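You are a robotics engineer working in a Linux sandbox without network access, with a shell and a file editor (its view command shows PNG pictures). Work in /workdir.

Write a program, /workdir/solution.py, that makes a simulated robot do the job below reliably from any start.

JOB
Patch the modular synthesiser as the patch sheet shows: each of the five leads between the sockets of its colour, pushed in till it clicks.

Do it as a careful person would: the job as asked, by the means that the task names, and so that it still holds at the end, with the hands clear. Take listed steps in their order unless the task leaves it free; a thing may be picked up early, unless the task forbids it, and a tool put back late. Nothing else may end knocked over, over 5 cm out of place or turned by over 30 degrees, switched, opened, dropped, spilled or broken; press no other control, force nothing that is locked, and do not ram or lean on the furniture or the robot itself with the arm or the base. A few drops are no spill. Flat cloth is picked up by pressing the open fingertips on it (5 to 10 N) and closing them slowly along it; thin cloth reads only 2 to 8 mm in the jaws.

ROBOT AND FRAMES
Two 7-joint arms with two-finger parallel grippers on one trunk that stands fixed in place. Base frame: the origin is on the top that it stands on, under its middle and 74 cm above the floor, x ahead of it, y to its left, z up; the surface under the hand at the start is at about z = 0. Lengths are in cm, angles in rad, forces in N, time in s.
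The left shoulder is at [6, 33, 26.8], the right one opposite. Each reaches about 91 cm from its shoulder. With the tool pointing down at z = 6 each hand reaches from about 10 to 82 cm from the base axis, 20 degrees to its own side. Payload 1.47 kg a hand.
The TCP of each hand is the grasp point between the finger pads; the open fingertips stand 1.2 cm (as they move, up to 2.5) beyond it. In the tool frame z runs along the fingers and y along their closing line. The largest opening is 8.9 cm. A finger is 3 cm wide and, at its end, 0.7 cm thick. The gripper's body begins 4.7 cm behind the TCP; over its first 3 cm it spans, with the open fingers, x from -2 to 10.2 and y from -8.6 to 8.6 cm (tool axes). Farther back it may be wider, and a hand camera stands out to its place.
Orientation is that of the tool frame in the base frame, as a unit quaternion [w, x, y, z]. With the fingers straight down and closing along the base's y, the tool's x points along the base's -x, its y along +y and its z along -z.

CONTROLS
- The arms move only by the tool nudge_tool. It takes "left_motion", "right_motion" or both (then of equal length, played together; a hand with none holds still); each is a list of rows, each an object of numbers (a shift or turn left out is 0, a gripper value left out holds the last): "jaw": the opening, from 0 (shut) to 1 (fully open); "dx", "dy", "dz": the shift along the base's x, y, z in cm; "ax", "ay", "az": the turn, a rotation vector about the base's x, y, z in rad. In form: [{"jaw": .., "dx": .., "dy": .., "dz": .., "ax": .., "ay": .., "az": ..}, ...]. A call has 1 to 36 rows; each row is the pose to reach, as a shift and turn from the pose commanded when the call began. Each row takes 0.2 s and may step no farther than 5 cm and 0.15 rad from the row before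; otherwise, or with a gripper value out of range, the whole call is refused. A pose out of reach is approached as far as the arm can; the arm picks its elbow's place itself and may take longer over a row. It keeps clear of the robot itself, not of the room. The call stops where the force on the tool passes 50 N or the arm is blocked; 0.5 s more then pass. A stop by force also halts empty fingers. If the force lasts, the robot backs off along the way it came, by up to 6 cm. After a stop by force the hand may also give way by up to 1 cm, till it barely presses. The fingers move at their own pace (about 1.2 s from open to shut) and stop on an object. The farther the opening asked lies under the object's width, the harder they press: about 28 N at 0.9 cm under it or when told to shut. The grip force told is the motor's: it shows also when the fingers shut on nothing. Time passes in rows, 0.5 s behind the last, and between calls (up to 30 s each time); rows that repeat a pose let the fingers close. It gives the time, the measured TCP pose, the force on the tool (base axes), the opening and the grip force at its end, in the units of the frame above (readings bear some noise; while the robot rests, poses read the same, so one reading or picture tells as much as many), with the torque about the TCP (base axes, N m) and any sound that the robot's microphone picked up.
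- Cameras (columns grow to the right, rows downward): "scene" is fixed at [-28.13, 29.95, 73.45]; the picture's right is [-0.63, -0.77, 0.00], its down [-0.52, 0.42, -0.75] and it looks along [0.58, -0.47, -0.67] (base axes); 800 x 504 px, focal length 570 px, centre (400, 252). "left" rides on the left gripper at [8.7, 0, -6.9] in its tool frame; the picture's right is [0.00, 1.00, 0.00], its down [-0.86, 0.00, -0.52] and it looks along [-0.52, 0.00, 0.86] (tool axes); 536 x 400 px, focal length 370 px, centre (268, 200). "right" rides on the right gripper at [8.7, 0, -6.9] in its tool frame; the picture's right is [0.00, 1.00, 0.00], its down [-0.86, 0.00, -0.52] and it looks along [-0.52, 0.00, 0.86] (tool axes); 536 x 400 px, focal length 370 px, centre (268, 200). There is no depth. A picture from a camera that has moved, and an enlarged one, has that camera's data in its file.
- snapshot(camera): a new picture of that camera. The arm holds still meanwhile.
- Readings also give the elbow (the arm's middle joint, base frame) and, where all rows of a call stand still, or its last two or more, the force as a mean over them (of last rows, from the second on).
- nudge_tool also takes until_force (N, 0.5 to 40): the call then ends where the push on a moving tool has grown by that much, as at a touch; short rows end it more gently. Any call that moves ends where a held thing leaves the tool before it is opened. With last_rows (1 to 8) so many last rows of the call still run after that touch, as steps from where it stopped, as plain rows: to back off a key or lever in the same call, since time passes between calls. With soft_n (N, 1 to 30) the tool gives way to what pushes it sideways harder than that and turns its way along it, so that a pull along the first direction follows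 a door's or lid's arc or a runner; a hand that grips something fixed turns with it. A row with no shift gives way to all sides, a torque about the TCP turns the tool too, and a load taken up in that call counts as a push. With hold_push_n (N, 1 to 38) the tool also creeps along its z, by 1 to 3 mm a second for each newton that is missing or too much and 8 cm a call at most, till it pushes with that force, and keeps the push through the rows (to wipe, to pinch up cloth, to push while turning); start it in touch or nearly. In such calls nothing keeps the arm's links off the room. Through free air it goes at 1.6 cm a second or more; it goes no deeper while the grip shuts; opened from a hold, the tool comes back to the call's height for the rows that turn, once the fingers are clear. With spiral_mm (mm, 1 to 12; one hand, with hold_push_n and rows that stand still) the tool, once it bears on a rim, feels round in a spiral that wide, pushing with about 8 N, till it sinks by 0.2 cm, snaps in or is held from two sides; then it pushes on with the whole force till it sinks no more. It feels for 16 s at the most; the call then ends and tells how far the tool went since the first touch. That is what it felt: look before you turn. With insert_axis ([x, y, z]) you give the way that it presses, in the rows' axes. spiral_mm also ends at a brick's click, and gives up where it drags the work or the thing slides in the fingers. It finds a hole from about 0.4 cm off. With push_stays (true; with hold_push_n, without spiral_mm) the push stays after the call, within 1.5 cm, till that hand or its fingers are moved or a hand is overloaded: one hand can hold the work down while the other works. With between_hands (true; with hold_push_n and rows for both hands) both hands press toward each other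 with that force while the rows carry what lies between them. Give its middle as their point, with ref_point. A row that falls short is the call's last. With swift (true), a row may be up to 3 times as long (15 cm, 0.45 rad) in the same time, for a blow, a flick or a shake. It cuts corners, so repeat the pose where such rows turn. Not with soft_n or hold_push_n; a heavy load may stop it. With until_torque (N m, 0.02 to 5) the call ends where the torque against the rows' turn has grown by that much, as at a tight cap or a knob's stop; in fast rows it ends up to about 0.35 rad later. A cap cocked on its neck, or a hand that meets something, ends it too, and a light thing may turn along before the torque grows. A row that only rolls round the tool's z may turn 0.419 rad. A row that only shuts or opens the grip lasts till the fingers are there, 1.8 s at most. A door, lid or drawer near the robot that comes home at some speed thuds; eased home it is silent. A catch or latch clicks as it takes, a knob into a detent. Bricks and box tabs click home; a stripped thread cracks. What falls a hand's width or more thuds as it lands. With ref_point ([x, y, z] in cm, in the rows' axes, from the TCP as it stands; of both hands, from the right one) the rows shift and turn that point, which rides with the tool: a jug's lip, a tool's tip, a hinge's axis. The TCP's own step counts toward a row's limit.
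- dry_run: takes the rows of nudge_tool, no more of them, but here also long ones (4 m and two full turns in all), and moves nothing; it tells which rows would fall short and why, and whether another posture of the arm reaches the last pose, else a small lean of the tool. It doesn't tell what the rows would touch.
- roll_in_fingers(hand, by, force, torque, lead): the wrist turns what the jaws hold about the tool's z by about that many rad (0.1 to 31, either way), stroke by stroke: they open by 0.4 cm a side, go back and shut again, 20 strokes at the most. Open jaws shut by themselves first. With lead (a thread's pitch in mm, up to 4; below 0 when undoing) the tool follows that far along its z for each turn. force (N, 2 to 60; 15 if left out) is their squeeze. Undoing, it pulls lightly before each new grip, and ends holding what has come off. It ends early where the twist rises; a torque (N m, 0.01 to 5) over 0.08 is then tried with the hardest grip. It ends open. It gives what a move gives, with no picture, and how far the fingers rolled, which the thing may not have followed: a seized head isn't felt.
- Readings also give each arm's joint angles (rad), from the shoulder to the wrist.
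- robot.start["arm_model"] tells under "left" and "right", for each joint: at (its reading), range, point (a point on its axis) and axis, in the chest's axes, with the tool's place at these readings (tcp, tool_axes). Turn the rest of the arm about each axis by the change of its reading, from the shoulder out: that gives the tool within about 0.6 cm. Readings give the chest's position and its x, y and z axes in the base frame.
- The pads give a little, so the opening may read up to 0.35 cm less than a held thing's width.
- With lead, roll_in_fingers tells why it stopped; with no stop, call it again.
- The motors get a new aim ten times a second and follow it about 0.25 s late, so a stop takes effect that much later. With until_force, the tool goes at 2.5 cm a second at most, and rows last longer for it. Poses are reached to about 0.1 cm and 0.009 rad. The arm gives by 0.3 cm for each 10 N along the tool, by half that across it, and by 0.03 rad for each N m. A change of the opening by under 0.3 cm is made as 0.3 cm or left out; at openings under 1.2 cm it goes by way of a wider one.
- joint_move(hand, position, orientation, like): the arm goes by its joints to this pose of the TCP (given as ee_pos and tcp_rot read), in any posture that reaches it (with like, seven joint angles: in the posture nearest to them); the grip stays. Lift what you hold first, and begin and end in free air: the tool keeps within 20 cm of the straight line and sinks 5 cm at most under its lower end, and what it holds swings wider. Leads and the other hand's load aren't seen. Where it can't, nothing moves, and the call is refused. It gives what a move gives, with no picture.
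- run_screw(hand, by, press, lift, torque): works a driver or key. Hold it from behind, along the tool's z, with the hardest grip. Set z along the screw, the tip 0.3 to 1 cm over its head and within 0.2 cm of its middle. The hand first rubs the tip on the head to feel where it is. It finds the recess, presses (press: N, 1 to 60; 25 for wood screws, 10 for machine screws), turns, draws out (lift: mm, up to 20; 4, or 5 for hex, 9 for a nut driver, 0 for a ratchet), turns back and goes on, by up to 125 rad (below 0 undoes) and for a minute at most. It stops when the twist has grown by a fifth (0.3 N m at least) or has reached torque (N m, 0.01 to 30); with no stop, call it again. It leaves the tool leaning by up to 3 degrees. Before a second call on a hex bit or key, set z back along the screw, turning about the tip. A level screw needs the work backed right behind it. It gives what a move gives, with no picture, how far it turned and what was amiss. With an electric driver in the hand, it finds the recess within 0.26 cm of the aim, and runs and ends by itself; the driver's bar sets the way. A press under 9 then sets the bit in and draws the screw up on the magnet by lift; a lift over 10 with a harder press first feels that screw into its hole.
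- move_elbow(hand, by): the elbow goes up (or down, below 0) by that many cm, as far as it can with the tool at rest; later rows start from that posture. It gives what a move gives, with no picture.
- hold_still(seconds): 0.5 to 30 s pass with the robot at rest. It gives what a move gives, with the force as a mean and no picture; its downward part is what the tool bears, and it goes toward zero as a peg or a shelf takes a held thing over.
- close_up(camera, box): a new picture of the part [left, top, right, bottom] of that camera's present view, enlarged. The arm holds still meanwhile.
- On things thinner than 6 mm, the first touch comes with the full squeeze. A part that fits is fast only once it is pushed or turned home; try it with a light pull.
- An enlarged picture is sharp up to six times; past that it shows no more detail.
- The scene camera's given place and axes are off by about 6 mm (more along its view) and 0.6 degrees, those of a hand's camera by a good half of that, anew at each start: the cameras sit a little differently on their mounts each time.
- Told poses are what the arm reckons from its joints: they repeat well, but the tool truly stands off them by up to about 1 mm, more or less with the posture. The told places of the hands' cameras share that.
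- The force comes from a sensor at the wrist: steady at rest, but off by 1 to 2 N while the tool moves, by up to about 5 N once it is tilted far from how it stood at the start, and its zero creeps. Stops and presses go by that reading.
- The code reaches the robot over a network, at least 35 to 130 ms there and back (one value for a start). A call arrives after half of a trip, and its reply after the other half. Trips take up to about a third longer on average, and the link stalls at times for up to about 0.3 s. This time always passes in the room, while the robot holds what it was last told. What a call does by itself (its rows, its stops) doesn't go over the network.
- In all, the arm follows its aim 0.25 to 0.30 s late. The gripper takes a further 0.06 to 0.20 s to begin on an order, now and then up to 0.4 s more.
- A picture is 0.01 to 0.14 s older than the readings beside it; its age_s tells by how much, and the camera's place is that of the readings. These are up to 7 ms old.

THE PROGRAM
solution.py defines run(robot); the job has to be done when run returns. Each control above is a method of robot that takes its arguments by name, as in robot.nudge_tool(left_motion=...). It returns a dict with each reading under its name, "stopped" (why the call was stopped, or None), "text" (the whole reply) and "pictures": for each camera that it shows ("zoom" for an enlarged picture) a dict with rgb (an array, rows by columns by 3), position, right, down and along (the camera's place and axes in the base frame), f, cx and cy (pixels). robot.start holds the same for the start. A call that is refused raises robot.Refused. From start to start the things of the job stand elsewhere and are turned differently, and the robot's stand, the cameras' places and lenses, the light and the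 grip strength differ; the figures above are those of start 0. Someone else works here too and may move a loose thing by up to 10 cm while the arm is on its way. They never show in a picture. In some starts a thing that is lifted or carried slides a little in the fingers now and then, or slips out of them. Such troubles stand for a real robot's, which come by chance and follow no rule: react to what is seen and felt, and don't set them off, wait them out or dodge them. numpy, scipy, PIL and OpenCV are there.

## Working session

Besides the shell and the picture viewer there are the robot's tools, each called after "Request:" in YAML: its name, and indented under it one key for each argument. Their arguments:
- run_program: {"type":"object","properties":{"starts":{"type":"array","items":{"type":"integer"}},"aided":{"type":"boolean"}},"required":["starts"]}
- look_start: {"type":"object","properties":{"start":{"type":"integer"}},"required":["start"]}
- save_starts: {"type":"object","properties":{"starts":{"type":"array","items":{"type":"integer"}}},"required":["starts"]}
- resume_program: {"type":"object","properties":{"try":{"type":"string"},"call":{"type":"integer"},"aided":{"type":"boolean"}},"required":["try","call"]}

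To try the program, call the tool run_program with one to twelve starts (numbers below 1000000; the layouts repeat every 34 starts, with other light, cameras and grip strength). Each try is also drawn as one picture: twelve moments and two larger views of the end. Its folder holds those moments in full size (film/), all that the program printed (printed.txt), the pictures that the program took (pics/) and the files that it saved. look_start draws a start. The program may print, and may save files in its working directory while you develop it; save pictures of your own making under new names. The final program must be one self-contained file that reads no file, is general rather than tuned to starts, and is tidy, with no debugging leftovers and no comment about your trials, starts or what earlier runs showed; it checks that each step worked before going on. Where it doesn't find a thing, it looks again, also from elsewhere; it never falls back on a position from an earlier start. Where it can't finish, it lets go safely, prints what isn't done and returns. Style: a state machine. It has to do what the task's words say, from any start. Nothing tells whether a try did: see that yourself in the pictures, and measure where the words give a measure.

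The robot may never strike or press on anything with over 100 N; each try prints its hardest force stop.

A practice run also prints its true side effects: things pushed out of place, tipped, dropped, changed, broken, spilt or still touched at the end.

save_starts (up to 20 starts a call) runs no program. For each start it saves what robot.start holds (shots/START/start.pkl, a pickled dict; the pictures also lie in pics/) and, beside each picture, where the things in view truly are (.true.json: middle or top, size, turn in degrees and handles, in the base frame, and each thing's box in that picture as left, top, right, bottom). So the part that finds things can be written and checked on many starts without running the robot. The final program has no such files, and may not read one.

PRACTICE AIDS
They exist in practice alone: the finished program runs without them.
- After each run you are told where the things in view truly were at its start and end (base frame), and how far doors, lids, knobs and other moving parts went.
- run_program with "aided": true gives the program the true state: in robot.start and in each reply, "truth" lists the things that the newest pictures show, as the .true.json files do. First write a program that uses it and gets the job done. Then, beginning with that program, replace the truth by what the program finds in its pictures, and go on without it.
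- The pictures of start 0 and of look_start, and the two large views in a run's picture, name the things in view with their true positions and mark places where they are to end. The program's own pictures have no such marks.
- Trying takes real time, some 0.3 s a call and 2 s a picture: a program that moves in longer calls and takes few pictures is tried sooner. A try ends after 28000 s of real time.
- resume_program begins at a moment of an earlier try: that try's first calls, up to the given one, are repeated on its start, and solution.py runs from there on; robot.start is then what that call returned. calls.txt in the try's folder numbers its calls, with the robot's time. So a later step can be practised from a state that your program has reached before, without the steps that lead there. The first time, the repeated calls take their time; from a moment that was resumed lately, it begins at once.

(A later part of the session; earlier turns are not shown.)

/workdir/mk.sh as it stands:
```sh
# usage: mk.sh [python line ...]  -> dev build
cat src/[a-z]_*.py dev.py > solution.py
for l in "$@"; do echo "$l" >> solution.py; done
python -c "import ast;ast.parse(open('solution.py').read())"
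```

```bash
cd /workdir; cat tmp/o1.txt | cut -c1-200 | tail -40; echo ------; cat tmp/o2.txt | cut -c1-200 | tail -40; ps aux | grep python | head; wc -l src/*.py
```

```text
13  FREE 0.37 [0.  2.6] 0.00 *wL0/-25 wL *gR0/-38 gR *yL0/-25 yL9/0 *rR0/-25^(28,-45,-120) *rR rL *bL0/37^(25,25,-65) bR | 738s 387c gap 0.1 cpu 65
 2  FREE 1.12 [0.  4.4] 0.23 *wL0/-38^(28,47,120) wL *gR0/-25 gR *yL0/-38^(28,47,120) yL *rR0/-25<2 [-12.   1.  20.  -4.  20.   0.]>^(28,-20,115) rR *bL0/-25 bR | 715s 371c gap 0.1 cpu 38
19  wL *gR12/-38 gR *yL180/25^(31,33,-90 cr3.4) yR *yL^(22,-12,145) yR rL *bL^(22,-12,145) *bR bR | 745s 379c gap 0.2 cpu 101
22  *wL0/-38^(19,12,-140) wL *gR0/-38^(28,-52,15) gR yL rR0/-8 bR9/0 | 624s 320c gap 0.1 cpu 32
24  FREE 1.08 [0.  4.4] 0.00 *wL0/-38 wL *gR0/37^(31,8,-10) gL *yR yR rR bR | 657s 344c gap 0.3 cpu 46
25  FREE 1.07 [0.  4.4] 0.00 wL *gR0/-38^(31,-33,90) gR yR *rR0/-25 rR *bL0/-25 bR | 642s 331c gap 0.1 cpu 37
 4  FREE 1.11 [2.2 3.8] 0.24 *wL0/-38 wL *gR0/-25 gR *yL0/-38<1 [-10.  -7.  20.   0.  20.   0.]>^(31,44,120) yL rR<2 [-12.  -0.  20.   0.  20.   0.]> *bL0/-25 bL0/-8 | 658s 346c gap 0.1 cpu 21
------
 3  *gR0/-38 gR yR9/-8 *rR0/-38<1 [-14.   8.  20.   0.  20.   0.]>^(28,-22,115) rL *bL0/-25^(31,30,-90) bR *bL180/0^(25,51,-15) *bL^(31,30,-115) bR *bL^(31,30,-115) bR | 754s 374c gap 0.1 cpu 128
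 7  *wL0/-38 wL *gR0/25^(16,2,65) gL yR rR bR | 628s 331c gap -0.1 cpu 35
11  FREE 1.13 [ 0.  -4.4] 0.06 wL0/-8 *gR-12/-38^(25,14,15) gL yR<1 [-4.  1.  0.  6. 14.  6.]> rR *bL0/-25 bR | 631s 331c gap 0.2 cpu 44
17  FREE 0.49 [ 0.  -2.6] 0.04 *wL0/-25 wL *gR0/-25^(31,20,40) gL yR<1 [-7.  4.  0.  6. 14.  3.]> rR0/-8 *bL0/-38 bL | 645s 339c gap 0.1 cpu 23
20  wL gR yR *bL^(22,6,-90) bR bR-9/0 | 504s 258c gap 0.2 cpu 48
31  FREE 1.05 [-1.3 -2.3] 0.11 wL9/-8 *gR^(31,15,15) gL yL<3 [-8. -4. 20. 27. 20.  1.]> *rR0/-25<2 []>^(31,-36,90) rR *bL180/37 bR | 653s 338c gap 0.1 cpu 37
32  FREE 1.12 [0.  4.4] 0.14 *wL0/-25 wL gR0/-8 yL-16/0<-3 [-19.   6.  20.  25.  20.   0.]> *rR0/-38 rR *bL0/37 bL | 626s 323c gap 0.1 cpu 25
agent    15556  0.0  0.0   4320  2652 ?        S    03:50   0:00 grep python
   230 src/a_geom.py
   365 src/b_motion.py
    71 src/c_view.py
   107 src/d_synth.py
    53 src/e_sheet.py
   380 src/f_plug.py
   167 src/g_eyes.py
   478 src/h_plan.py
   640 src/j_job.py
  2491 total
```

```bash
cd /workdir; cat src/j_job.py
```

```text
# ------------------------------------------------------------------ the job

MOST_STEPS, MOST_TROUBLES, MOST_TRIES = 160, 25, 15
ENTERED = 0.55  # a pin that is this deep is in its socket
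PUSHES = (28, 30, 32, 34, 0)  # the forces of the pushes on a plug, till it is home


class State(enum.Enum):
    SURVEY = enum.auto()
    SEARCH = enum.auto()
    CHOOSE = enum.auto()
    FREE = enum.auto()
    CLEAR = enum.auto()
    PICK = enum.auto()
    CATCH = enum.auto()
    INSERT_FIRST = enum.auto()
    TAKE = enum.auto()
    INSERT_SECOND = enum.auto()
    VERIFY = enum.auto()
    RECOVER = enum.auto()
    UNPLUG = enum.auto()
    PUT_BACK = enum.auto()
    FINISH = enum.auto()
    DONE = enum.auto()


class Job:
    """The state machine.  Each state is the method of its name, and gives the next state."""

    def __init__(self, robot):
        self.room = Room()
        self.arms = Arms(robot, self.room)
        self.eyes = Eyes(self.arms, self.room)
        self.plan = Planner(self.arms, self.room)
        self.state = State.SURVEY
        self.steps = self.troubles = 0
        self.tries = dict.fromkeys(COLOURS, 0)
        self.patch, self.surveyed = None, set()
        self.seated = {}
        self.lying = {colour: [] for colour in COLOURS}
        self.piles, self.failed, self.bad_places = set(), [], []
        # The middle lines of the leads' loops, whether a foot may hold one, and how often the lead in work has jammed.
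        self.loops, self.snagged, self.jams = {}, True, 0
        # The synthesiser's own place, and how often it may still be lifted.
        self.place, self.lifts = None, 3
        # The lead in work: who holds and who inserts, and where its plugs sit in their hands.
        self.colour = self.ends = self.target = self.pinched = self.hanging = self.held = None
        self.holder, self.inserter = self.holders = HANDS
        self.setbacks, self.missed = 0, []

    def run(self):
        while self.state is not State.DONE:
            self.step()

    def step(self):
        self.steps += 1
        if self.steps > MOST_STEPS or self.troubles > MOST_TROUBLES:
            self.state = State.FINISH
        try:
            self.state = getattr(self, self.state.name.lower())()
        except Trouble as trouble:
            print(f"{self.state.name}: {trouble}")
            self.troubles += 1
            self.setbacks += 1
            self.state = State.RECOVER

    def missing(self):
        """The leads that are not in yet: from right to left, and short ones before those that arch over them."""
        ranks = {c: (SOCKETS[ends, 1].max(), -SOCKETS[ends, 1].min()) for c, ends in self.patch.items()}
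        return sorted((c for c, ends in self.patch.items() if any(i not in self.seated for i in ends)),
                      key=ranks.get)

    def ends_for(self, holder):
        """The sockets of the lead in work, in the order in which they are filled."""
        return sorted(self.patch[self.colour], key=lambda i: (i not in self.seated, SIDE[holder] * SOCKETS[i][1]))

    # Finding things.

    def survey(self):
        """Find the synthesiser, read the sheet and note where the plugs lie."""
        arms = self.arms
        if self.steps == 1:
            arms.move({h: shifted(arms.pose[h], (-8 * (arms.pose[h][0] > 25), 0, 7)) for h in HANDS})
        for hand in HANDS:
            arms.go_home(hand)
        hand = HANDS[self.troubles % 2 - 1]
        self.eyes.find_synth(hand)
        self.patch = self.patch or self.eyes.read_patch(hand)
        for hand in (hand, OTHER[hand]):
            if hand not in self.surveyed:
                self.eyes.calibrate(hand)
                self.scan(hand)
                self.surveyed.add(hand)
            arms.go_home(hand)
        self.place = self.room.synth.origin
        return State.CHOOSE

    def search(self):
        """Look over the table again for leads that are not where they were."""
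        self.relocate(self.holder)
        for hand in (self.holder, self.inserter):
            if not all(self.lying[colour] for colour in self.missing()):
                self.scan(hand, thorough=True)
            self.arms.go_home(hand)
        for colour in self.missing():
            self.tries[colour] += 3 * (not self.lying[colour])
        return State.CHOOSE

    def relocate(self, hand):
        """Find the synthesiser anew from above."""
        self.arms.go_home(OTHER[hand])
        if not any(self.eyes.place_synth(view, 0.3, self.seated) for view in self.eyes.panel_views(hand)):
            self.eyes.find_synth(hand)

    def scan(self, hand, thorough=False):
        """Note the plugs that lie on one hand's side."""
        for count, view in enumerate(self.eyes.table_views(hand), 1):
            self.note(view)
            counts = [len(self.lying[colour]) for colour in self.missing()]
            if count >= 2 and 1 not in counts and not (thorough and 0 in counts):
                break

    def note(self, view, sure=None):
        """Note the plugs that a picture shows.  `sure` is one of the lead in work that is already known."""
        found = {colour: self.eyes.lying_plugs(view, colour)[:2] for colour in self.missing()}
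        if sure:
            found[self.colour] = distinct([sure] + found[self.colour], 1.15)[:2]
        self.piles |= tangles(view, found, self.lying)
        for colour, plugs in found.items():
            for plug in self.lying[colour]:
                if all(np.linalg.norm(plug.front - new.front) > 2.5 for new in plugs):
                    plugs.append(plug)
            self.lying[colour] = plugs[:2]
            if len(lead_line(plugs[:2])):
                self.loops[colour] = lead_line(plugs[:2])

    def choose(self):
        """Decide on the next lead, the plug to take and the hand that takes it."""
        todo = [colour for colour in self.missing() if self.tries[colour] < MOST_TRIES]
        if not todo or "pop" in self.arms.sounds:
            return State.VERIFY
        if self.snagged and self.lifts:
            return State.FREE
        for colour in todo:
            if any(socket in self.seated for socket in self.patch[colour]):
                self.colour, self.setbacks = colour, 0
                self.tries[colour] += 2
                return State.UNPLUG
        seen = [colour for colour in todo if self.lying[colour]]
        if not seen:
            return State.SEARCH
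        self.colour = min(seen, key=lambda c: sum((upper, c) in self.piles for upper in seen) + self.tries[c] // 5)
        self.tries[self.colour] += 1
        self.setbacks, self.missed, self.hanging = 0, [], HANGING
        self.holders = self.plan.holders(self.ends_for, self.seated)
        for plug in self.lying[self.colour]:
            plug.neighbours &= set(todo)
        grips = self.plan.seizures(self.lying[self.colour], self.holders, self.others(), self.failed)
        way = self.plan.seizure(grips, self.loops.get(self.colour, NO_CORD))
        if way is None:
            self.lying[self.colour] = []
            raise Trouble(f"the {self.colour} lead is out of reach")
        self.holder, direct, *self.target = way
        self.inserter, self.ends = OTHER[self.holder], self.ends_for(self.holder)
        return State.PICK if direct else State.CLEAR

    # Taking a lead from the table.

    def seize(self):
        """Close the holder's fingers on the chosen plug.  Gives it in their frame, or None if it lies otherwise."""
        arms, hand, (expected, part, angles, posture) = self.arms, self.holder, self.target
        _, radius, jaw = PARTS_TO_TAKE[part]
        arms.go_home(self.inserter)
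        arms.grip(hand, LOOK_JAW)
        self.swing(hand, posture)
        self.lying[self.colour].remove(expected)
        foreseen = table_grip(expected, part, angles, self.others())[1]
        plug, view = self.eyes.refine_lying(hand, self.colour, expected)
        self.failed.append((part, (plug or expected).front))
        if plug is None:
            arms.grip(hand, OPENING)
            self.note(self.eyes.look(hand))
            return None
        self.note(view, plug)
        if part == "pin":
            self.bad_places.append(Plug(plug.front, -UP))
        grip, overlap = table_grip(plug, part, angles, [other for other in self.others() if other is not plug])
        _, near, _ = table_approach(grip, 0)
        if overlap > foreseen + 0.1 or part == "pin" and plug.neighbours \
                or not arms.can_follow(hand, [near, grip], jaw):
            return None
        self.lying[self.colour] = []
        arms.move({hand: near}, jaw, rest=3)
        if arms.move({hand: shifted(grip, 1.2 * UP)}, step=1.0, until_force=4):
            raise Trouble("something is in the way of the plug")
        if arms.move({hand: grip}, step=0.15, until_force=3):
            arms.move({hand: shifted(arms.pose[hand], 0.1 * UP)})
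        arms.grip(hand, 0)
        self.expect_width(hand, radius)
        return between_pads(plug.in_tool(arms.pose[hand]))

    def swing(self, hand, posture, floor=0.0, cord=NO_CORD):
        """Bring an arm to a posture, with its tool above `floor` and clear of the points of a cord."""
        self.room.cord = cord
        try:
            if not self.arms.swing(hand, posture, lambda place: place[2] > floor):
                raise Trouble(f"the {hand} hand has no clear way")
        finally:
            self.room.cord = NO_CORD

    def holds(self, hand, radius):
        return -0.2 < self.arms.width[hand] - 2 * radius < 0.15

    def expect_width(self, hand, radius):
        if not self.holds(hand, radius):
            raise Trouble(f"the {hand} hand does not hold the {self.colour} plug")

    def draw(self, hand, poses):
        """Move a hand that holds a lead, but do not pull hard on it.  If it keeps jamming, a foot may hold it."""
        for pose in poses:
            if self.arms.move({hand: pose}, step=1.5, until_force=7):
                self.jams += 1
                start = self.target[0].front * (1, 1, 0)
                foot = min(self.room.synth.to_base(FEET), key=lambda foot: np.linalg.norm(foot - start))
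                if self.jams % 3 == 0 and np.linalg.norm(foot - start) < 22:
                    self.loops[self.colour], self.snagged = np.linspace(start, foot, 20), True
                raise Trouble(f"the {self.colour} lead is caught")

    def draw_out(self, hand, held):
        """Draw a lead from under the synthesiser.  Tells whether it lay there."""
        line = self.loops.get(self.colour, NO_CORD)
        poses, _ = self.plan.drawing_out(hand, held, line, self.arms.pose[hand], self.arms.q)
        self.draw(hand, poses)
        return bool(poses)

    def draw_up(self, hand):
        """Lift a lead till it hangs free."""
        self.draw(hand, self.plan.lift(hand))
        self.loops.pop(self.colour, None)
        self.jams = 0

    @contextlib.contextmanager
    def or_back(self, hand):
        """If what is done with it fails, a plug just taken from the table goes back there."""
        down = self.arms.pose[hand]
        try:
            yield
        except Trouble:
            if self.holds(hand, PIN_RADIUS) or self.holds(hand, BARREL_RADIUS):
                self.arms.move({hand: shifted(down, 1.0 * UP)}, step=1.5, until_force=6)
            raise

    def others(self):
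        return [plug for colour in self.missing() for plug in self.lying[colour]]

    def set_down(self, hand, held, steps):
        """Lay a held plug on the table and leave it there."""
        arms = self.arms
        self.draw(hand, steps[:-1])
        arms.move({hand: steps[-1]}, step=0.3, until_force=3)
        laid = held.in_base(arms.pose[hand])
        self.lying[self.colour] = [Plug(np.r_[laid.front[:2], BARREL_RADIUS], heading(azimuth_of(laid.axis)))]
        arms.grip(hand, arms.width[hand] + 1.2)
        arms.leave(hand, [shifted(arms.pose[hand], 12 * UP)])

    def clear(self):
        """Move a plug to where its pin can be pinched."""
        others = [plug for plug in self.others() if plug is not self.target[0]]
        # The lead's other plug follows along its cord.
        others += [Plug(plug.along(10), plug.axis) for plug in self.lying[self.colour] if plug in others]
        others += self.bad_places
        held = self.seize()
        if held is None:
            return State.CHOOSE
        with self.or_back(self.holder):
            steps = not self.draw_out(self.holder, held) and self.plan.clearing(self.holder, held, self.holders, others)
            if steps:
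                self.set_down(self.holder, held, steps)
                return State.CHOOSE
            self.draw_up(self.holder)
        return self.to_put_back(held)

    def to_put_back(self, held):
        """Have the lead that the holder has put back.  It is the inserter who does that, so they swap names."""
        self.held, self.pinched, self.holder, self.inserter = held, None, self.inserter, self.holder
        return State.PUT_BACK

    def pick(self):
        """The holder pinches a plug's pin and lifts the lead off the table."""
        arms, hand = self.arms, self.holder
        pinched = self.seize()
        if pinched is None:
            return State.CHOOSE
        with self.or_back(hand):
            if not self.draw_out(hand, pinched):
                self.draw(hand, [shifted(arms.pose[hand], 5.5 * UP)])
            self.draw_up(hand)
        self.pinched, self.bad_places = pinched, []
        return State.CATCH

    def free(self):
        """Where a foot of the synthesiser may hold a lead, both hands lift it by its cheeks and set it down aside."""
        arms = self.arms
        for berth in self.plan.berths(self.place, self.loops.values()):
            plan = self.plan.shifting(berth, self.others())
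            if plan:
                break
        else:
            self.snagged = False
            return State.CHOOSE
        self.lifts -= 1
        for hand in HANDS:
            arms.go_home(hand)
        for hand, (posture, _) in plan.items():
            arms.grip(hand, BARREL_JAW)
            self.swing(hand, posture)
        for hand, (_, (_, near, touch)) in plan.items():
            if arms.move({hand: near}, step=1.5, until_force=4) \
                    or not arms.move({hand: shifted(touch, -0.8 * UP)}, step=0.08, attempts=0, until_force=2.5):
                raise Trouble(f"the {hand} hand does not meet the panel")
        if any(abs(arms.grip(hand, 0) - CHEEK_THICKNESS) > 0.2 for hand in HANDS):
            raise Trouble("the hands get no hold on the synthesiser")
        arms.carry(berth - self.room.synth.origin)
        self.room.synth, self.snagged = Frame(*berth[:2], self.room.synth.yaw), False
        for hand in HANDS:
            arms.grip(hand, BARREL_JAW)
        arms.move({hand: shifted(arms.pose[hand], 13 * UP) for hand in HANDS}, step=2.5, attempts=0)
        return State.SEARCH

    # Plugging a lead in.

    def catch(self):
        """The inserter takes the plug that hangs free."""
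        arms, holder, hand = self.arms, self.holder, self.inserter
< truncated lines 337-348 >
...s.can_follow(hand, catch_approach(grip)[2:], CATCH_JAW):
            self.missed.pop()
            raise Trouble(f"the {self.colour} plug hangs awry")
        slant = slant_of(plug.in_tool(grip))
        plug, _ = self.eyes.plug_in_air(hand, self.colour, plug, catch_approach(grip)[2:3], (0.2, 0.2, 0.2, 6), seen)
        if plug is None:
            if not self.setbacks:
                self.missed.pop()
            raise Trouble(f"the {self.colour} plug does not hang still")
        self.grasp(plug, barrel_grip(plug, azimuth, max(slant, CATCH_SLANT)))
        self.missed.pop()
        return State.INSERT_FIRST

    def hanging_plug(self, azimuth):
        """Find the hanging plug from two sides.  It may still swing, and a kinked cord holds it higher and aside."""
        expected = self.hanging.in_base(self.arms.pose[self.holder])
        for wait, rise, doubt in ((1, 0, (2.2, 2.2, 0.8, 6)), (3, 1, (3.2, 3.2, 1.5, 9)), (5, 3, (3.2, 3.2, 2, 10))):
            self.arms.call("hold_still", seconds=wait)
            self.expect_width(self.holder, PIN_RADIUS)
            guess = Plug(expected.front + rise * UP, expected.axis)
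            poses = catch_approach(barrel_grip(guess, azimuth, CATCH_SLANT))[:2]
            if self.arms.can_follow(self.inserter, poses):
                plug, seen = self.eyes.plug_in_air(self.inserter, self.colour, guess, poses, doubt)
                if plug is not None:
                    return plug, seen
        self.hanging = HANGING
        raise Trouble(f"the {self.colour} plug does not hang in view")

    def grasp(self, plug, grip, jaw=CATCH_JAW):
        """Close the inserter's fingers on a plug's barrel."""
        arms, hand = self.arms, self.inserter
        if abs(arms.width[hand] - jaw) > 0.3:
            arms.grip(hand, jaw)
        if arms.move({hand: grip}, step=1.0, until_force=4):
            raise Trouble("something is in the way of the plug")
        held = between_pads(plug.in_tool(arms.pose[hand]))
        arms.grip(hand, 0)
        self.expect_width(hand, BARREL_RADIUS)
        self.held = held

    def insert_first(self):
        arms, socket = self.arms, self.ends[0]
        for steps, postures in self.plan.carries(self.holder, socket, self.held, self.seated, arms.q):
            if first(self.plan.takes(self.holder, self.ends, self.seated, self.pinched, postures)):
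                break
        else:
            raise Trouble("there is no way to the socket")
        for step in steps[:2]:
            arms.move(step, step=2.5)
            self.expect_width(self.holder, PIN_RADIUS)
        self.insert(socket, {self.holder: steps[2][self.holder]})
        here = arms.pose[self.inserter]
        arms.leave(self.inserter, [shifted(here, 7 * heading(here[3]) + 2 * UP)])
        return State.TAKE

    def take(self):
        """The inserter takes the second plug over from the holder."""
        arms, holder, hand = self.arms, self.holder, self.inserter
        plan = first(self.plan.takes(holder, self.ends, self.seated, self.pinched, arms.q))
        if plan is None:
            raise Trouble("there is no place to hand the plug over")
        offer, angles, posture = plan
        arms.move({holder: offer}, step=2.5)
        plug = self.pinched.in_base(arms.pose[holder])
        self.swing(hand, posture, cord=np.array([self.plan.socket(self.ends[0], z) for z in range(4, 20, 2)]
                                                + [plug.along(-d) for d in (0, 2, 4)]))
        arms.grip(hand, LOOK_JAW)
        self.expect_width(holder, PIN_RADIUS)
        seen, _ = self.eyes.plug_in_air(hand, self.colour, plug, take_approach(barrel_grip(plug, *angles))[1:3],
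                                        (0.4, 0.4, 0.4, 9))
        if seen is None and not self.setbacks:
            raise Trouble(f"the {self.colour} plug is not to be seen")
        plug = seen or plug
        self.pinched = plug.in_tool(arms.pose[holder])
        grip = take_grip(plug, angles, arms.pose[holder])
        if grip is None or not arms.can_follow(hand, take_approach(grip)[3:], BARREL_JAW):
            raise Trouble(f"the {self.colour} plug has turned in the fingers")
        arms.move({hand: take_approach(grip)[3]}, BARREL_JAW)
        self.grasp(plug, grip, BARREL_JAW)
        self.pinched = None
        arms.grip(holder, PIN_JAW)
        arms.move({holder: backed(arms.pose[holder], x=3, z=-3)}, step=1.5)
        arms.go_home(holder)
        return State.INSERT_SECOND

    def insert_second(self):
        arms, hand = self.arms, self.inserter
        anchor = self.plan.socket(self.ends[0], 3)
        poses = self.plan.second(hand, self.ends, self.held, self.seated, arms.q) \
            or self.plan.detour(hand, self.ends, self.held, self.seated)
        # Where no straight way leads there, the arm changes its posture within the cord's reach.
        poses = poses or first(poses for poses in self.plan.descents(self.ends, self.held, self.seated)
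                               if arms.travel(hand, shifted(poses[0], 3 * UP), poses, BARREL_JAW,
                                              lambda place: np.linalg.norm(place - anchor) < 26))
        if poses is None:
            raise Trouble("there is no way to the socket")
        for pose in poses[:-4]:
            arms.move({hand: pose}, step=2.0)
        self.insert(self.ends[1], {})
        return State.CHOOSE

    def insert(self, socket, escort):
        """Push the held plug home from above its socket, and leave it."""
        arms, hand = self.arms, self.inserter
        self.expect_width(hand, BARREL_RADIUS)
        view = self.eyes.look(hand)
        if not self.eyes.follow_synth(view, self.seated) and self.setbacks % 2 == 0:
            self.eyes.place_synth(view, 0.3, self.seated)
            raise Trouble("the synthesiser has moved")
        self.plan.tried.append((socket, arms.pose[hand][3]))
        mouth = self.aim(socket, escort)
        if not self.push(mouth):
            raise Trouble(f"the {self.colour} plug does not click in")
        self.seated[socket], self.held, self.setbacks = self.colour, None, 0
        self.room.cord_height = 20.0
        arms.leave(hand, retreat(arms.pose[hand]))

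    def aim(self, socket, escort):
        """Find where the pin's tip is, by a touch on the panel and a look.  Gives the socket's mouth."""
        arms, hand = self.arms, self.inserter
        azimuth = arms.pose[hand][3]

        def tip_at(point):
            return upright(self.held, point + PIN_LENGTH * UP, azimuth)

        spot = self.plan.spot(socket)
        if arms.move({hand: tip_at(spot + 1.2 * UP), **escort}, step=1.5, until_force=5):
            arms.move({hand: shifted(arms.pose[hand], 0.3 * UP)})
        if not arms.move({hand: tip_at(spot - 1.0 * UP)}, step=0.1, until_force=3):
            raise Trouble("the pin does not meet the panel")
        touch = arms.pose[hand]
        arms.move({hand: shifted(touch, self.plan.socket(socket, 0.8) - spot)}, step=0.6, rest=1)
        held, view = self.eyes.held_plug(hand, self.colour, self.held, PANEL_Z + arms.pose[hand][2] - touch[2])
        if held.score > 0.52:
            self.held = held
        if held is not self.held or not 0 < slant_of(held) < 38:
            raise Trouble(f"the {self.colour} plug sits badly in the fingers")
        return self.eyes.socket_place(view, socket)

    def push(self, mouth):
        """Bring the pin gently into its socket, push hard, and let go.  Tells whether it clicked home."""
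        arms, hand = self.arms, self.inserter
        slant = slant_of(self.held) + (-0.5, -4, 3)[self.setbacks % 3]
        above = pose_at(mouth + 0.25 * UP, arms.pose[hand][3], slant, ref=self.held.along(PIN_LENGTH))
        arms.move({hand: above}, step=0.3, until_force=3)
        self.expect_width(hand, BARREL_RADIUS)
        arms.sounds.discard("snap")
        zero = arms.force[hand]
        arms.move({hand: shifted(above, -1.5 * UP)}, step=0.08, attempts=0, until_force=10)
        if self.depth() < ENTERED:
            arms.move({hand: shifted(arms.pose[hand], max(0, self.depth()) * UP)})
            arms.feel_for_hole(hand, 6 if self.setbacks else 4)
        if self.depth() < ENTERED:
            return False
        for attempt, force in enumerate(PUSHES):
            if attempt or not self.firm():
                arms.grip(hand, BARREL_JAW)
                standing = self.eyes.standing_plug(hand, self.colour, mouth)
                if "snap" in arms.sounds and standing.front[2] < PANEL_Z + 0.15 + 0.2 * (self.setbacks > 3):
                    return True
                grip = barrel_grip(standing, above[3], TAKE_SLANT, spare=0.5 if attempt else 0.3)
                arms.move({hand: grip}, step=1.0)
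                self.held, zero = between_pads(standing.in_tool(arms.pose[hand])), arms.force[hand]
                arms.grip(hand, 0)
                self.expect_width(hand, BARREL_RADIUS)
            if attempt and force:
                self.rock(mouth, (-1) ** attempt)
            if force:
                arms.press(hand, zero, force, lowest_corner(arms.pose[hand]) - PANEL_Z)
        return False

    def rock(self, mouth, sign):
        """Rock the held plug in its socket, so that it does not bind on one side."""
        arms, hand = self.arms, self.inserter
        azimuth, tilt, roll = arms.pose[hand][3:]
        pivot = to_tool(arms.pose[hand], mouth - 0.5 * UP)
        for lean in (3.5, -3.5, 0):
            arms.move({hand: pose_at(mouth - 0.5 * UP, azimuth, tilt + sign * lean, roll, pivot)}, rest=1, attempts=0)

    def firm(self):
        """Whether the held plug can be pushed home as it sits in the fingers."""
        pose = self.arms.pose[self.inserter]
        return slant_of(self.held) < 19 and lowest_corner(pose) > self.held.in_base(pose).front[2] + 0.05

    def depth(self):
        """How far the held plug's tip is under the panel."""
        return PANEL_Z - self.held.in_base(self.arms.pose[self.inserter]).along(PIN_LENGTH)[2]

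    # Checking and putting things right.

    def verify(self):
        """See from above that no plug has come out again."""
        self.relocate(self.inserter)
        popped = "pop" in self.arms.sounds
        self.arms.sounds.clear()
        empty = self.eyes.empty_sockets(self.inserter, self.seated, 1 if popped else 3)
        # A white plug in the shade looks much like a bare socket, so it takes a sound to doubt it.
        for socket in [i for i in empty if self.seated[i] != "white"] or (empty[-1:] if popped else []):
            print(f"The {self.seated.pop(socket)} lead has come out.")
        return State.CHOOSE if any(self.tries[c] < MOST_TRIES for c in self.missing()) else State.FINISH

    def withdraw(self, hand):
        """Open a hand and take it out of the way."""
        arms = self.arms
        if not arms.at_home(hand):
            arms.grip(hand, max(BARREL_JAW, arms.width[hand]))
            arms.leave(hand, retreat(arms.pose[hand]))
            arms.go_home(hand)

    def recover(self):
        """Take the empty hands out of the way, and go on from what the others still hold."""
        arms = self.arms
        arms.call("hold_still", seconds=1)
        started = self.ends is not None and [socket in self.seated for socket in self.ends] == [True, False]
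        if self.held and self.holds(self.inserter, BARREL_RADIUS):
            heard = set(arms.sounds)
            arms.leave(self.inserter, [shifted(arms.pose[self.inserter], max(0, self.depth() + 4) * UP)])
            arms.sounds = heard
        else:
            self.held = None
        if self.held and (self.setbacks > 6 or not 0 < slant_of(self.held) < 38):
            self.held = None
        if not self.holds(self.holder, PIN_RADIUS) or self.setbacks > 6 and started:
            self.pinched = None
        if self.held and not started and self.pinched and self.setbacks % 3 == 0:
            self.held = None
        if not self.held:
            self.withdraw(self.inserter)
        if self.pinched and not self.held and not started and self.setbacks > 4:
            return self.to_put_back(self.pinched)
        if self.pinched:
            return State.TAKE if started else State.INSERT_FIRST if self.held else State.CATCH
        self.withdraw(self.holder)
        if self.held:
            return State.INSERT_SECOND if started else State.PUT_BACK
        if len(self.surveyed) < 2:
            return State.SURVEY
        return State.CHOOSE if started else State.SEARCH

    def unplug(self):
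        """Pull out the one seated plug of a lead whose other plug is loose."""
        self.ends = self.ends_for(self.holder)
        arms, socket = self.arms, self.ends[0]
        self.relocate(self.inserter)
        held, taken = held_at(CATCH_SLANT), set(self.seated) - {socket}
        mate = self.plan.socket(socket) + (0, SIDE[self.holder], 0)
        for hand, azimuth in itertools.product((self.inserter, self.holder),
                                               self.plan.azimuths(socket, held, mate, taken)):
            _, grip, near, above = self.plan.descent(socket, held, azimuth, ())
            if first(arms.stances(hand, above, arms.home, [near, grip, shifted(grip, 30 * UP)], BARREL_JAW)):
                break
        else:
            raise Trouble("there is no way to the plug")
        self.holder, self.inserter = OTHER[hand], hand
        arms.go_home(self.holder)
        arms.grip(hand, CATCH_JAW)
        if not arms.travel(hand, above, [near, grip, shifted(grip, 30 * UP)], BARREL_JAW):
            raise Trouble("there is no way to the plug")
        arms.move({hand: near}, step=1.5)
        self.grasp(Plug(self.plan.socket(socket), -UP), grip)
        arms.move({hand: shifted(grip, 2.5 * UP)}, step=0.5)
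        arms.sounds.discard("pop")
        del self.seated[socket]
        return State.PUT_BACK

    def put_back(self):
        """Lay the lead that hangs from the inserter on the table, to begin anew with it."""
        arms, hand = self.arms, self.inserter
        self.lying[self.colour] = []
        holders = self.plan.holders(self.ends_for, self.seated)
        posture, steps = self.plan.laying(hand, self.held, holders, self.others() + self.bad_places)
        if arms.pose[hand][2] < 12:
            arms.leave(hand, [shifted(arms.pose[hand], 5 * UP)])
        self.draw_up(hand)
        self.swing(hand, posture, LIFT_Z - 4)
        self.set_down(hand, self.held, steps)
        self.held = None
        return State.CHOOSE

    def finish(self):
        """Take both hands clear and tell what is not done."""
        for hand in (self.inserter, self.holder):
            try:
                self.withdraw(hand)
            except Trouble as trouble:
                print(trouble)
        missing = self.missing() if self.patch else COLOURS
        print("Not patched: " + ", ".join(missing) if missing else "All five leads are patched.")
        return State.DONE


def run(robot):
    Job(robot).run()
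```

```bash
cd /workdir; ls runs | tail -50 | tr '\n' ' '; echo; cat dev.py | head -70; for d in runs/038_start102 runs/038_start119; do tail -3 $d/log.txt | cut -c1-160; done; grep -n "time" src/b_motion.py | head; sed -n 335,350p src/j_job.py
```

```text
029_start36 030_start36 031_start36 032_start36 033_start61 034_start61 035_start100 035_start70 035_start72 035_start76 035_start79 035_start80 035_start84 035_start87 035_start92 035_start93 035_start95 035_start99 036_start11 036_start12 036_start17 036_start2 036_start24 036_start25 036_start3 036_start31 036_start32 036_start4 037_start100 037_start17 037_start38 037_start45 037_start66 037_start70 037_start72 037_start79 037_start80 037_start99 038_start102 038_start103 038_start104 038_start105 038_start107 038_start109 038_start112 038_start114 038_start115 038_start119 038_start127 038_start134 

# ---- development wrapper
import pickle,time,traceback,os,re
np.set_printoptions(precision=2,suppress=True,linewidth=170)
import sys,types
_m=sys.modules['solmod']=types.ModuleType('solmod')
for _k,_v in list(globals().items()):
    if isinstance(_v,type) and _v.__module__==Job.__module__ and _k!='Job' or _k=='Job': setattr(_m,_k,_v)
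for _k,_v in list(vars(_m).items()):
    if isinstance(_v,type): _v.__module__='solmod'
RESUME=None
SCENES=True
STOP_AFTER=None
LIMIT=2400
MAXTROUBLE=5
_D=dict(n=0,t=0,truth=[],job=None,pic=0)
_print=print
def say(*a): _print(*a,file=_D['log'],flush=True)
def print(*a): say('!!',*a)
_call=Arms.call
def call(s,control,**k):
    _D['n']+=1
    if time.time()-_D['t0']>LIMIT or _D['n']>900: raise SystemError('watchdog')
    try: r=_call(s,control,**k)
    except Trouble as e: say('   #%d'%_D['n'],e,{a:np.round(b,2).tolist() for a,b in k.items() if a=='like'},{h:s.q[h].round(2).tolist() for h in HANDS}); raise
    _D['t']=r.get('time',_D['t'])
    if r.get('pictures') and 'truth' in r: _D['truth']=r['truth']
    heard=re.findall(r'heard: .*',r['text'])
    if r.get('stopped') or heard or 'hold_push_n' in k:
        h=[h for h in HANDS if h+'_motion' in k]
        say('   #%d'%_D['n'],(r.get('stopped') or '')[:75],heard,[(x,s.pose[x][:3].round(2).tolist(),s.force[x].tolist(),s.width[x]) for x in h],'d%.2f'%_D['job'].depth() if _D['job'].held and _D['job'].state.name[0]=='I' else '')
    if _D.get('trace') and control=='nudge_tool': _D['trace'](r,k)
    _D['last']=r
    return r
Arms.call=call
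_look=Eyes.look
def look(s,hand,*a,**k):
    v=_look(s,hand,*a,**k); j=_D['job']; r=_D['last']
    pickle.dump(dict(pictures=r['pictures'],hand=hand,pose=dict(s.arms.pose),width=dict(s.arms.width),mount=s.mounts[hand],cast=s.casts[hand],truth=r.get('truth'),colour=j.colour,state=j.state.name,synth=s.room.synth and (*s.room.synth.origin[:2],s.room.synth.yaw)),open('v%03d_%s_%s.pkl'%(_D['n'],j.state.name.lower(),j.colour),'wb'))
    return v
Eyes.look=look
def versus(what,colour,p,pose=None):
    if p is None: return say('  ',what,'none')
    T=[t for t in _D['truth'] if t['name']==colour+' mini plug']; q=p if pose is None else p.in_base(pose); txt=''
    if T:
        t=min(T,key=lambda t:np.linalg.norm(t['centre']-q.along(-.9))); e=q.along(-.9)-t['centre']
        txt='err %s tilt %.0f/%d'%(e if pose is None else e@axes_of(pose),np.degrees(np.arccos(-q.axis[2])),t['tilt'])
    say('   #%d %s %.2f'%(_D['n'],what,p.score),p.front,p.axis,txt)
def spy(name,tool=False):
    f=getattr(Eyes,name)
    def g(s,hand,colour,*a,**k):
        r=f(s,hand,colour,*a,**k); versus(name,colour,r[0] if isinstance(r,tuple) else r,s.arms.pose[hand] if tool else None); return r
    setattr(Eyes,name,g)
spy('refine_lying'); _sp=Eyes.standing_plug
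def sp(s,hand,colour,mouth):
    r=_sp(s,hand,colour,mouth); versus('standing',colour,r); return r
Eyes.standing_plug=sp
spy('plug_in_air'); spy('held_plug',True)
_press=Arms.press; _carry=Arms.carry
def press(s,hand,zero,force,travel):
    j=_D['job']; out=[]; m0=np.array(_D['last'][hand+'_moment'])
    def tr(r,k):
        F=s.force[hand]-zero; mouth=j.held.in_base(s.pose[hand]).front; mouth[2]=PANEL_Z-.4
        M=np.array(r[hand+'_moment'])-m0+np.cross(s.pose[hand][:3]-mouth,F)/100
        out.append('%.2f[%.0f %.0f %.0f|%.0f %.0f]%s'%(j.depth(),*F,*(100*M[:2]),'!' if 'snap' in r['text'] else ''))
    _D['trace']=tr
    try: _press(s,hand,zero,force,travel)
    finally: _D['trace']=None; say('   PRESS az%.0f'%wrap(s.pose[hand][3]),' '.join(out))
def carry(s,shift):
    z=dict(s.force); say('   CARRY',shift,{h:s.pose[h].round(1) for h in HANDS})
FINISH #611 t=1050 real=2493 white left 
!! All five leads are patched.
END 10 {4: 'green', 8: 'green', 7: 'yellow', 2: 'yellow', 0: 'red', 1: 'red', 6: 'blue', 3: 'blue', 10: 'white', 9: 'white'} 1058.7 2504.3849353790283
FINISH #662 t=1143 real=2763 blue left 
!! All five leads are patched.
END 10 {10: 'white', 9: 'white', 4: 'green', 8: 'green', 2: 'yellow', 7: 'yellow', 0: 'red', 1: 'red', 3: 'blue', 6: 'blue'} 1151.6 2774.6479530334473
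        """The inserter takes the plug that hangs free."""
        arms, holder, hand = self.arms, self.holder, self.inserter
        plan = first(self.plan.catches(holder, self.ends, self.seated, self.pinched, self.hanging, self.missed))
        if plan is None:
            raise Trouble("there is no place to catch the plug")
        hang, azimuth, postures = plan
        self.swing(holder, postures[holder], min(LIFT_Z, arms.pose[holder][2], hang[2]) - 3)
        arms.grip(hand, LOOK_JAW)
        self.swing(hand, postures[hand], cord=hanging_cord(self.hanging, hang))
        self.missed.append(azimuth - hang[3])
        plug, seen = self.hanging_plug(azimuth)
        self.hanging = plug.in_tool(arms.pose[holder])
        grip = catch_grip(plug, azimuth)
        if grip is None or not arms.can_follow(hand, catch_approach(grip)[2:], CATCH_JAW):
            self.missed.pop()
            raise Trouble(f"the {self.colour} plug hangs awry")
```

```bash
cd /workdir; for d in runs/03[0-7]*; do echo -n "$d: "; tail -1 $d/log.txt 2>/dev/null | cut -c1-110; done | tail -50; cat src/[a-z]_*.py > tmp/clean.py; python -m pyflakes tmp/clean.py; awk 'length>120' tmp/clean.py | wc -l; head -40 src/a_geom.py
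```

```text
runs/030_start36: runs/031_start36:    #109 stopped in row 13 (right hand): the force on the tool changed by as much as [] [('right', [23.0, -9.75
runs/032_start36:    #89 stopped in row 13 (right hand): the force on the tool changed by as much as [] [('right', [22.42, -18.2
runs/033_start61:    #23 stopped in row 3 (right hand): the force on the tool changed by as much as  [] [('right', [24.02, -47.2
runs/034_start61: runs/035_start100: END 6 {10: 'white', 9: 'white', 3: 'blue', 6: 'blue', 8: 'green', 4: 'green'} 1508.7 2685.177811384201
runs/035_start70: 
runs/035_start72: END 8 {10: 'white', 9: 'white', 8: 'green', 4: 'green', 7: 'yellow', 2: 'yellow', 3: 'blue', 6: 'blue'} 1423.5
runs/035_start76: END 10 {10: 'white', 9: 'white', 8: 'green', 4: 'green', 0: 'red', 1: 'red', 3: 'blue', 6: 'blue', 2: 'yellow'
runs/035_start79: END 10 {10: 'white', 9: 'white', 7: 'yellow', 2: 'yellow', 0: 'red', 1: 'red', 6: 'blue', 3: 'blue', 8: 'green
runs/035_start80: END 8 {10: 'white', 9: 'white', 8: 'green', 4: 'green', 2: 'yellow', 7: 'yellow', 0: 'red', 1: 'red'} 1451.4 2
runs/035_start84: END 10 {10: 'white', 9: 'white', 8: 'green', 4: 'green', 0: 'red', 1: 'red', 2: 'yellow', 7: 'yellow', 3: 'blu
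runs/035_start87: END 10 {10: 'white', 9: 'white', 8: 'green', 4: 'green', 7: 'yellow', 2: 'yellow', 1: 'red', 0: 'red', 6: 'blu
runs/035_start92: END 10 {10: 'white', 9: 'white', 8: 'green', 4: 'green', 2: 'yellow', 7: 'yellow', 0: 'red', 1: 'red', 6: 'blu
runs/035_start93: END 10 {10: 'white', 9: 'white', 8: 'green', 4: 'green', 0: 'red', 1: 'red', 3: 'blue', 6: 'blue', 2: 'yellow'
runs/035_start95: END 10 {10: 'white', 9: 'white', 8: 'green', 4: 'green', 2: 'yellow', 7: 'yellow', 0: 'red', 1: 'red', 3: 'blu
runs/035_start99: END 0 {} 333.1 665.4370448589325
runs/036_start11:    2:0.2 3:0.4 4:0.5 6:0.5 7:0.7 9:0.9 10:2.3 12:3.1 13:0.3 15:0.2 16:0.4 0.36
runs/036_start12:    1:0.6 3:0.7 4:0.8 6:0.5 7:0.5 9:0.3 10:0.2 12:0.4 13:0.5 15:0.1 16:0.3 18:0.3 19:0.4 21:0.3 22:0.2 0.32
runs/036_start17:    1:0.2 0.32
runs/036_start2:    0:4.2! [-1.5  0.8  3.8] 1.15
runs/036_start24:    2:0.4 3:0.3 4:0.5 6:0.4 8:0.5 9:0.6 11:0.6 12:0.6 14:0.5 15:0.5 17:0.5 18:0.4 20:0.4 21:0.6 23:0.6 24:0.5 2
runs/036_start25:    1:0.7 2:0.7 4:0.8 5:0.5 1.16
runs/036_start3:    2:0.3 3:0.5 5:0.6 6:0.3 8:0.6 9:0.9 10:0.3 12:0.5 14:0.9 15:0.2 17:0.4 18:0.6 19:0.7 21:0.6 23:0.7 24:0.8 2
runs/036_start31:    2:0.5 3:0.6 5:0.9 6:1.0 7:1.7 9:0.7 10:0.4 12:0.4 13:0.5 15:0.9 16:0.4 18:0.6 19:0.5 21:0.5 22:0.3 24:0.5 2
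runs/036_start32:    1:0.9 3:1.5 4:1.1 6:1.2 7:0.9 9:1.1 10:1.3 12:1.2 13:4.4 15:1.5 16:5.0 0.35
runs/036_start4: 
runs/037_start100: END 2 {7: 'yellow', 2: 'yellow'} 426.5 650.9854073524475
runs/037_start17: END 2 {7: 'yellow', 2: 'yellow'} 300.1 506.28552055358887
runs/037_start38: END 2 {0: 'red', 1: 'red'} 310.8 497.30434823036194
runs/037_start45: END 2 {7: 'yellow', 2: 'yellow'} 303.9 521.5185322761536
runs/037_start66: END 2 {2: 'yellow', 7: 'yellow'} 485.1 725.1719546318054
runs/037_start70: END 0 {} 428.0 645.4079601764679
runs/037_start72: END 2 {0: 'red', 1: 'red'} 313.7 518.7754535675049
runs/037_start79: END 2 {7: 'yellow', 2: 'yellow'} 312.7 491.2811198234558
runs/037_start80: END 2 {0: 'red', 1: 'red'} 334.6 532.6929214000702
runs/037_start99: END 2 {2: 'yellow', 7: 'yellow'} 312.5 522.7255201339722
4
"""Patch the modular synthesiser as its patch sheet shows.

A plug lies flat but has to go in upright, so both hands work on each lead.
The holder picks one plug up by its pin and lifts it till the other one hangs
free.  The inserter takes the hanging plug and pushes it home, then takes the
held plug over and pushes that one home too.

Lengths are in cm, forces in N and angles in degrees (joint angles in rad).
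A pose is [x, y, z, azimuth of the hand's camera, tilt, roll].
"""
import contextlib
import copy
import enum
import heapq
import itertools
import re

import cv2
import numpy as np
from scipy import ndimage
from scipy.optimize import least_squares
from scipy.spatial.transform import Rotation

HANDS = ("left", "right")
OTHER = {"left": "right", "right": "left"}
SIDE = {"left": 1, "right": -1}
COLOURS = ("red", "yellow", "green", "blue", "white")
UP = np.array([0.0, 0.0, 1.0])

# The gripper.
OPENING = 8.89
FINGER_REACH = 2.54
FINGER_HALF = 1.5

# A plug, measured along its axis from the front face of its barrel.
PIN_LENGTH, PIN_RADIUS = 1.4, 0.175
BARREL_LENGTH, BARREL_RADIUS = 2.2, 0.6
GUARD_LENGTH, CORD_RADIUS = 1.0, 0.2
# The synthesiser, in its own frame (x to the rear, y to the left).
python3.13: No module named pyflakes
```

```bash
cd /workdir; cp -r src src_bak8; bash mk.sh "LIMIT=3250" "MAXTROUBLE=25"; sed -i "s/_D\['n'\]>900/_D['n']>1200/" solution.py; python -c "import ast;ast.parse(open('solution.py').read())"; tail -5 solution.py
```

```text
            if SCENES and was not in(State.CHOOSE,State.SURVEY): j.arms.call('snapshot',camera='scene')
        say('END',len(j.seated),j.seated,_D['t'],time.time()-t0); _print('END',len(j.seated),'troubles',j.troubles)
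    except Exception: say(traceback.format_exc()[-900:]); _print('EXC')
LIMIT=3250
MAXTROUBLE=25
```

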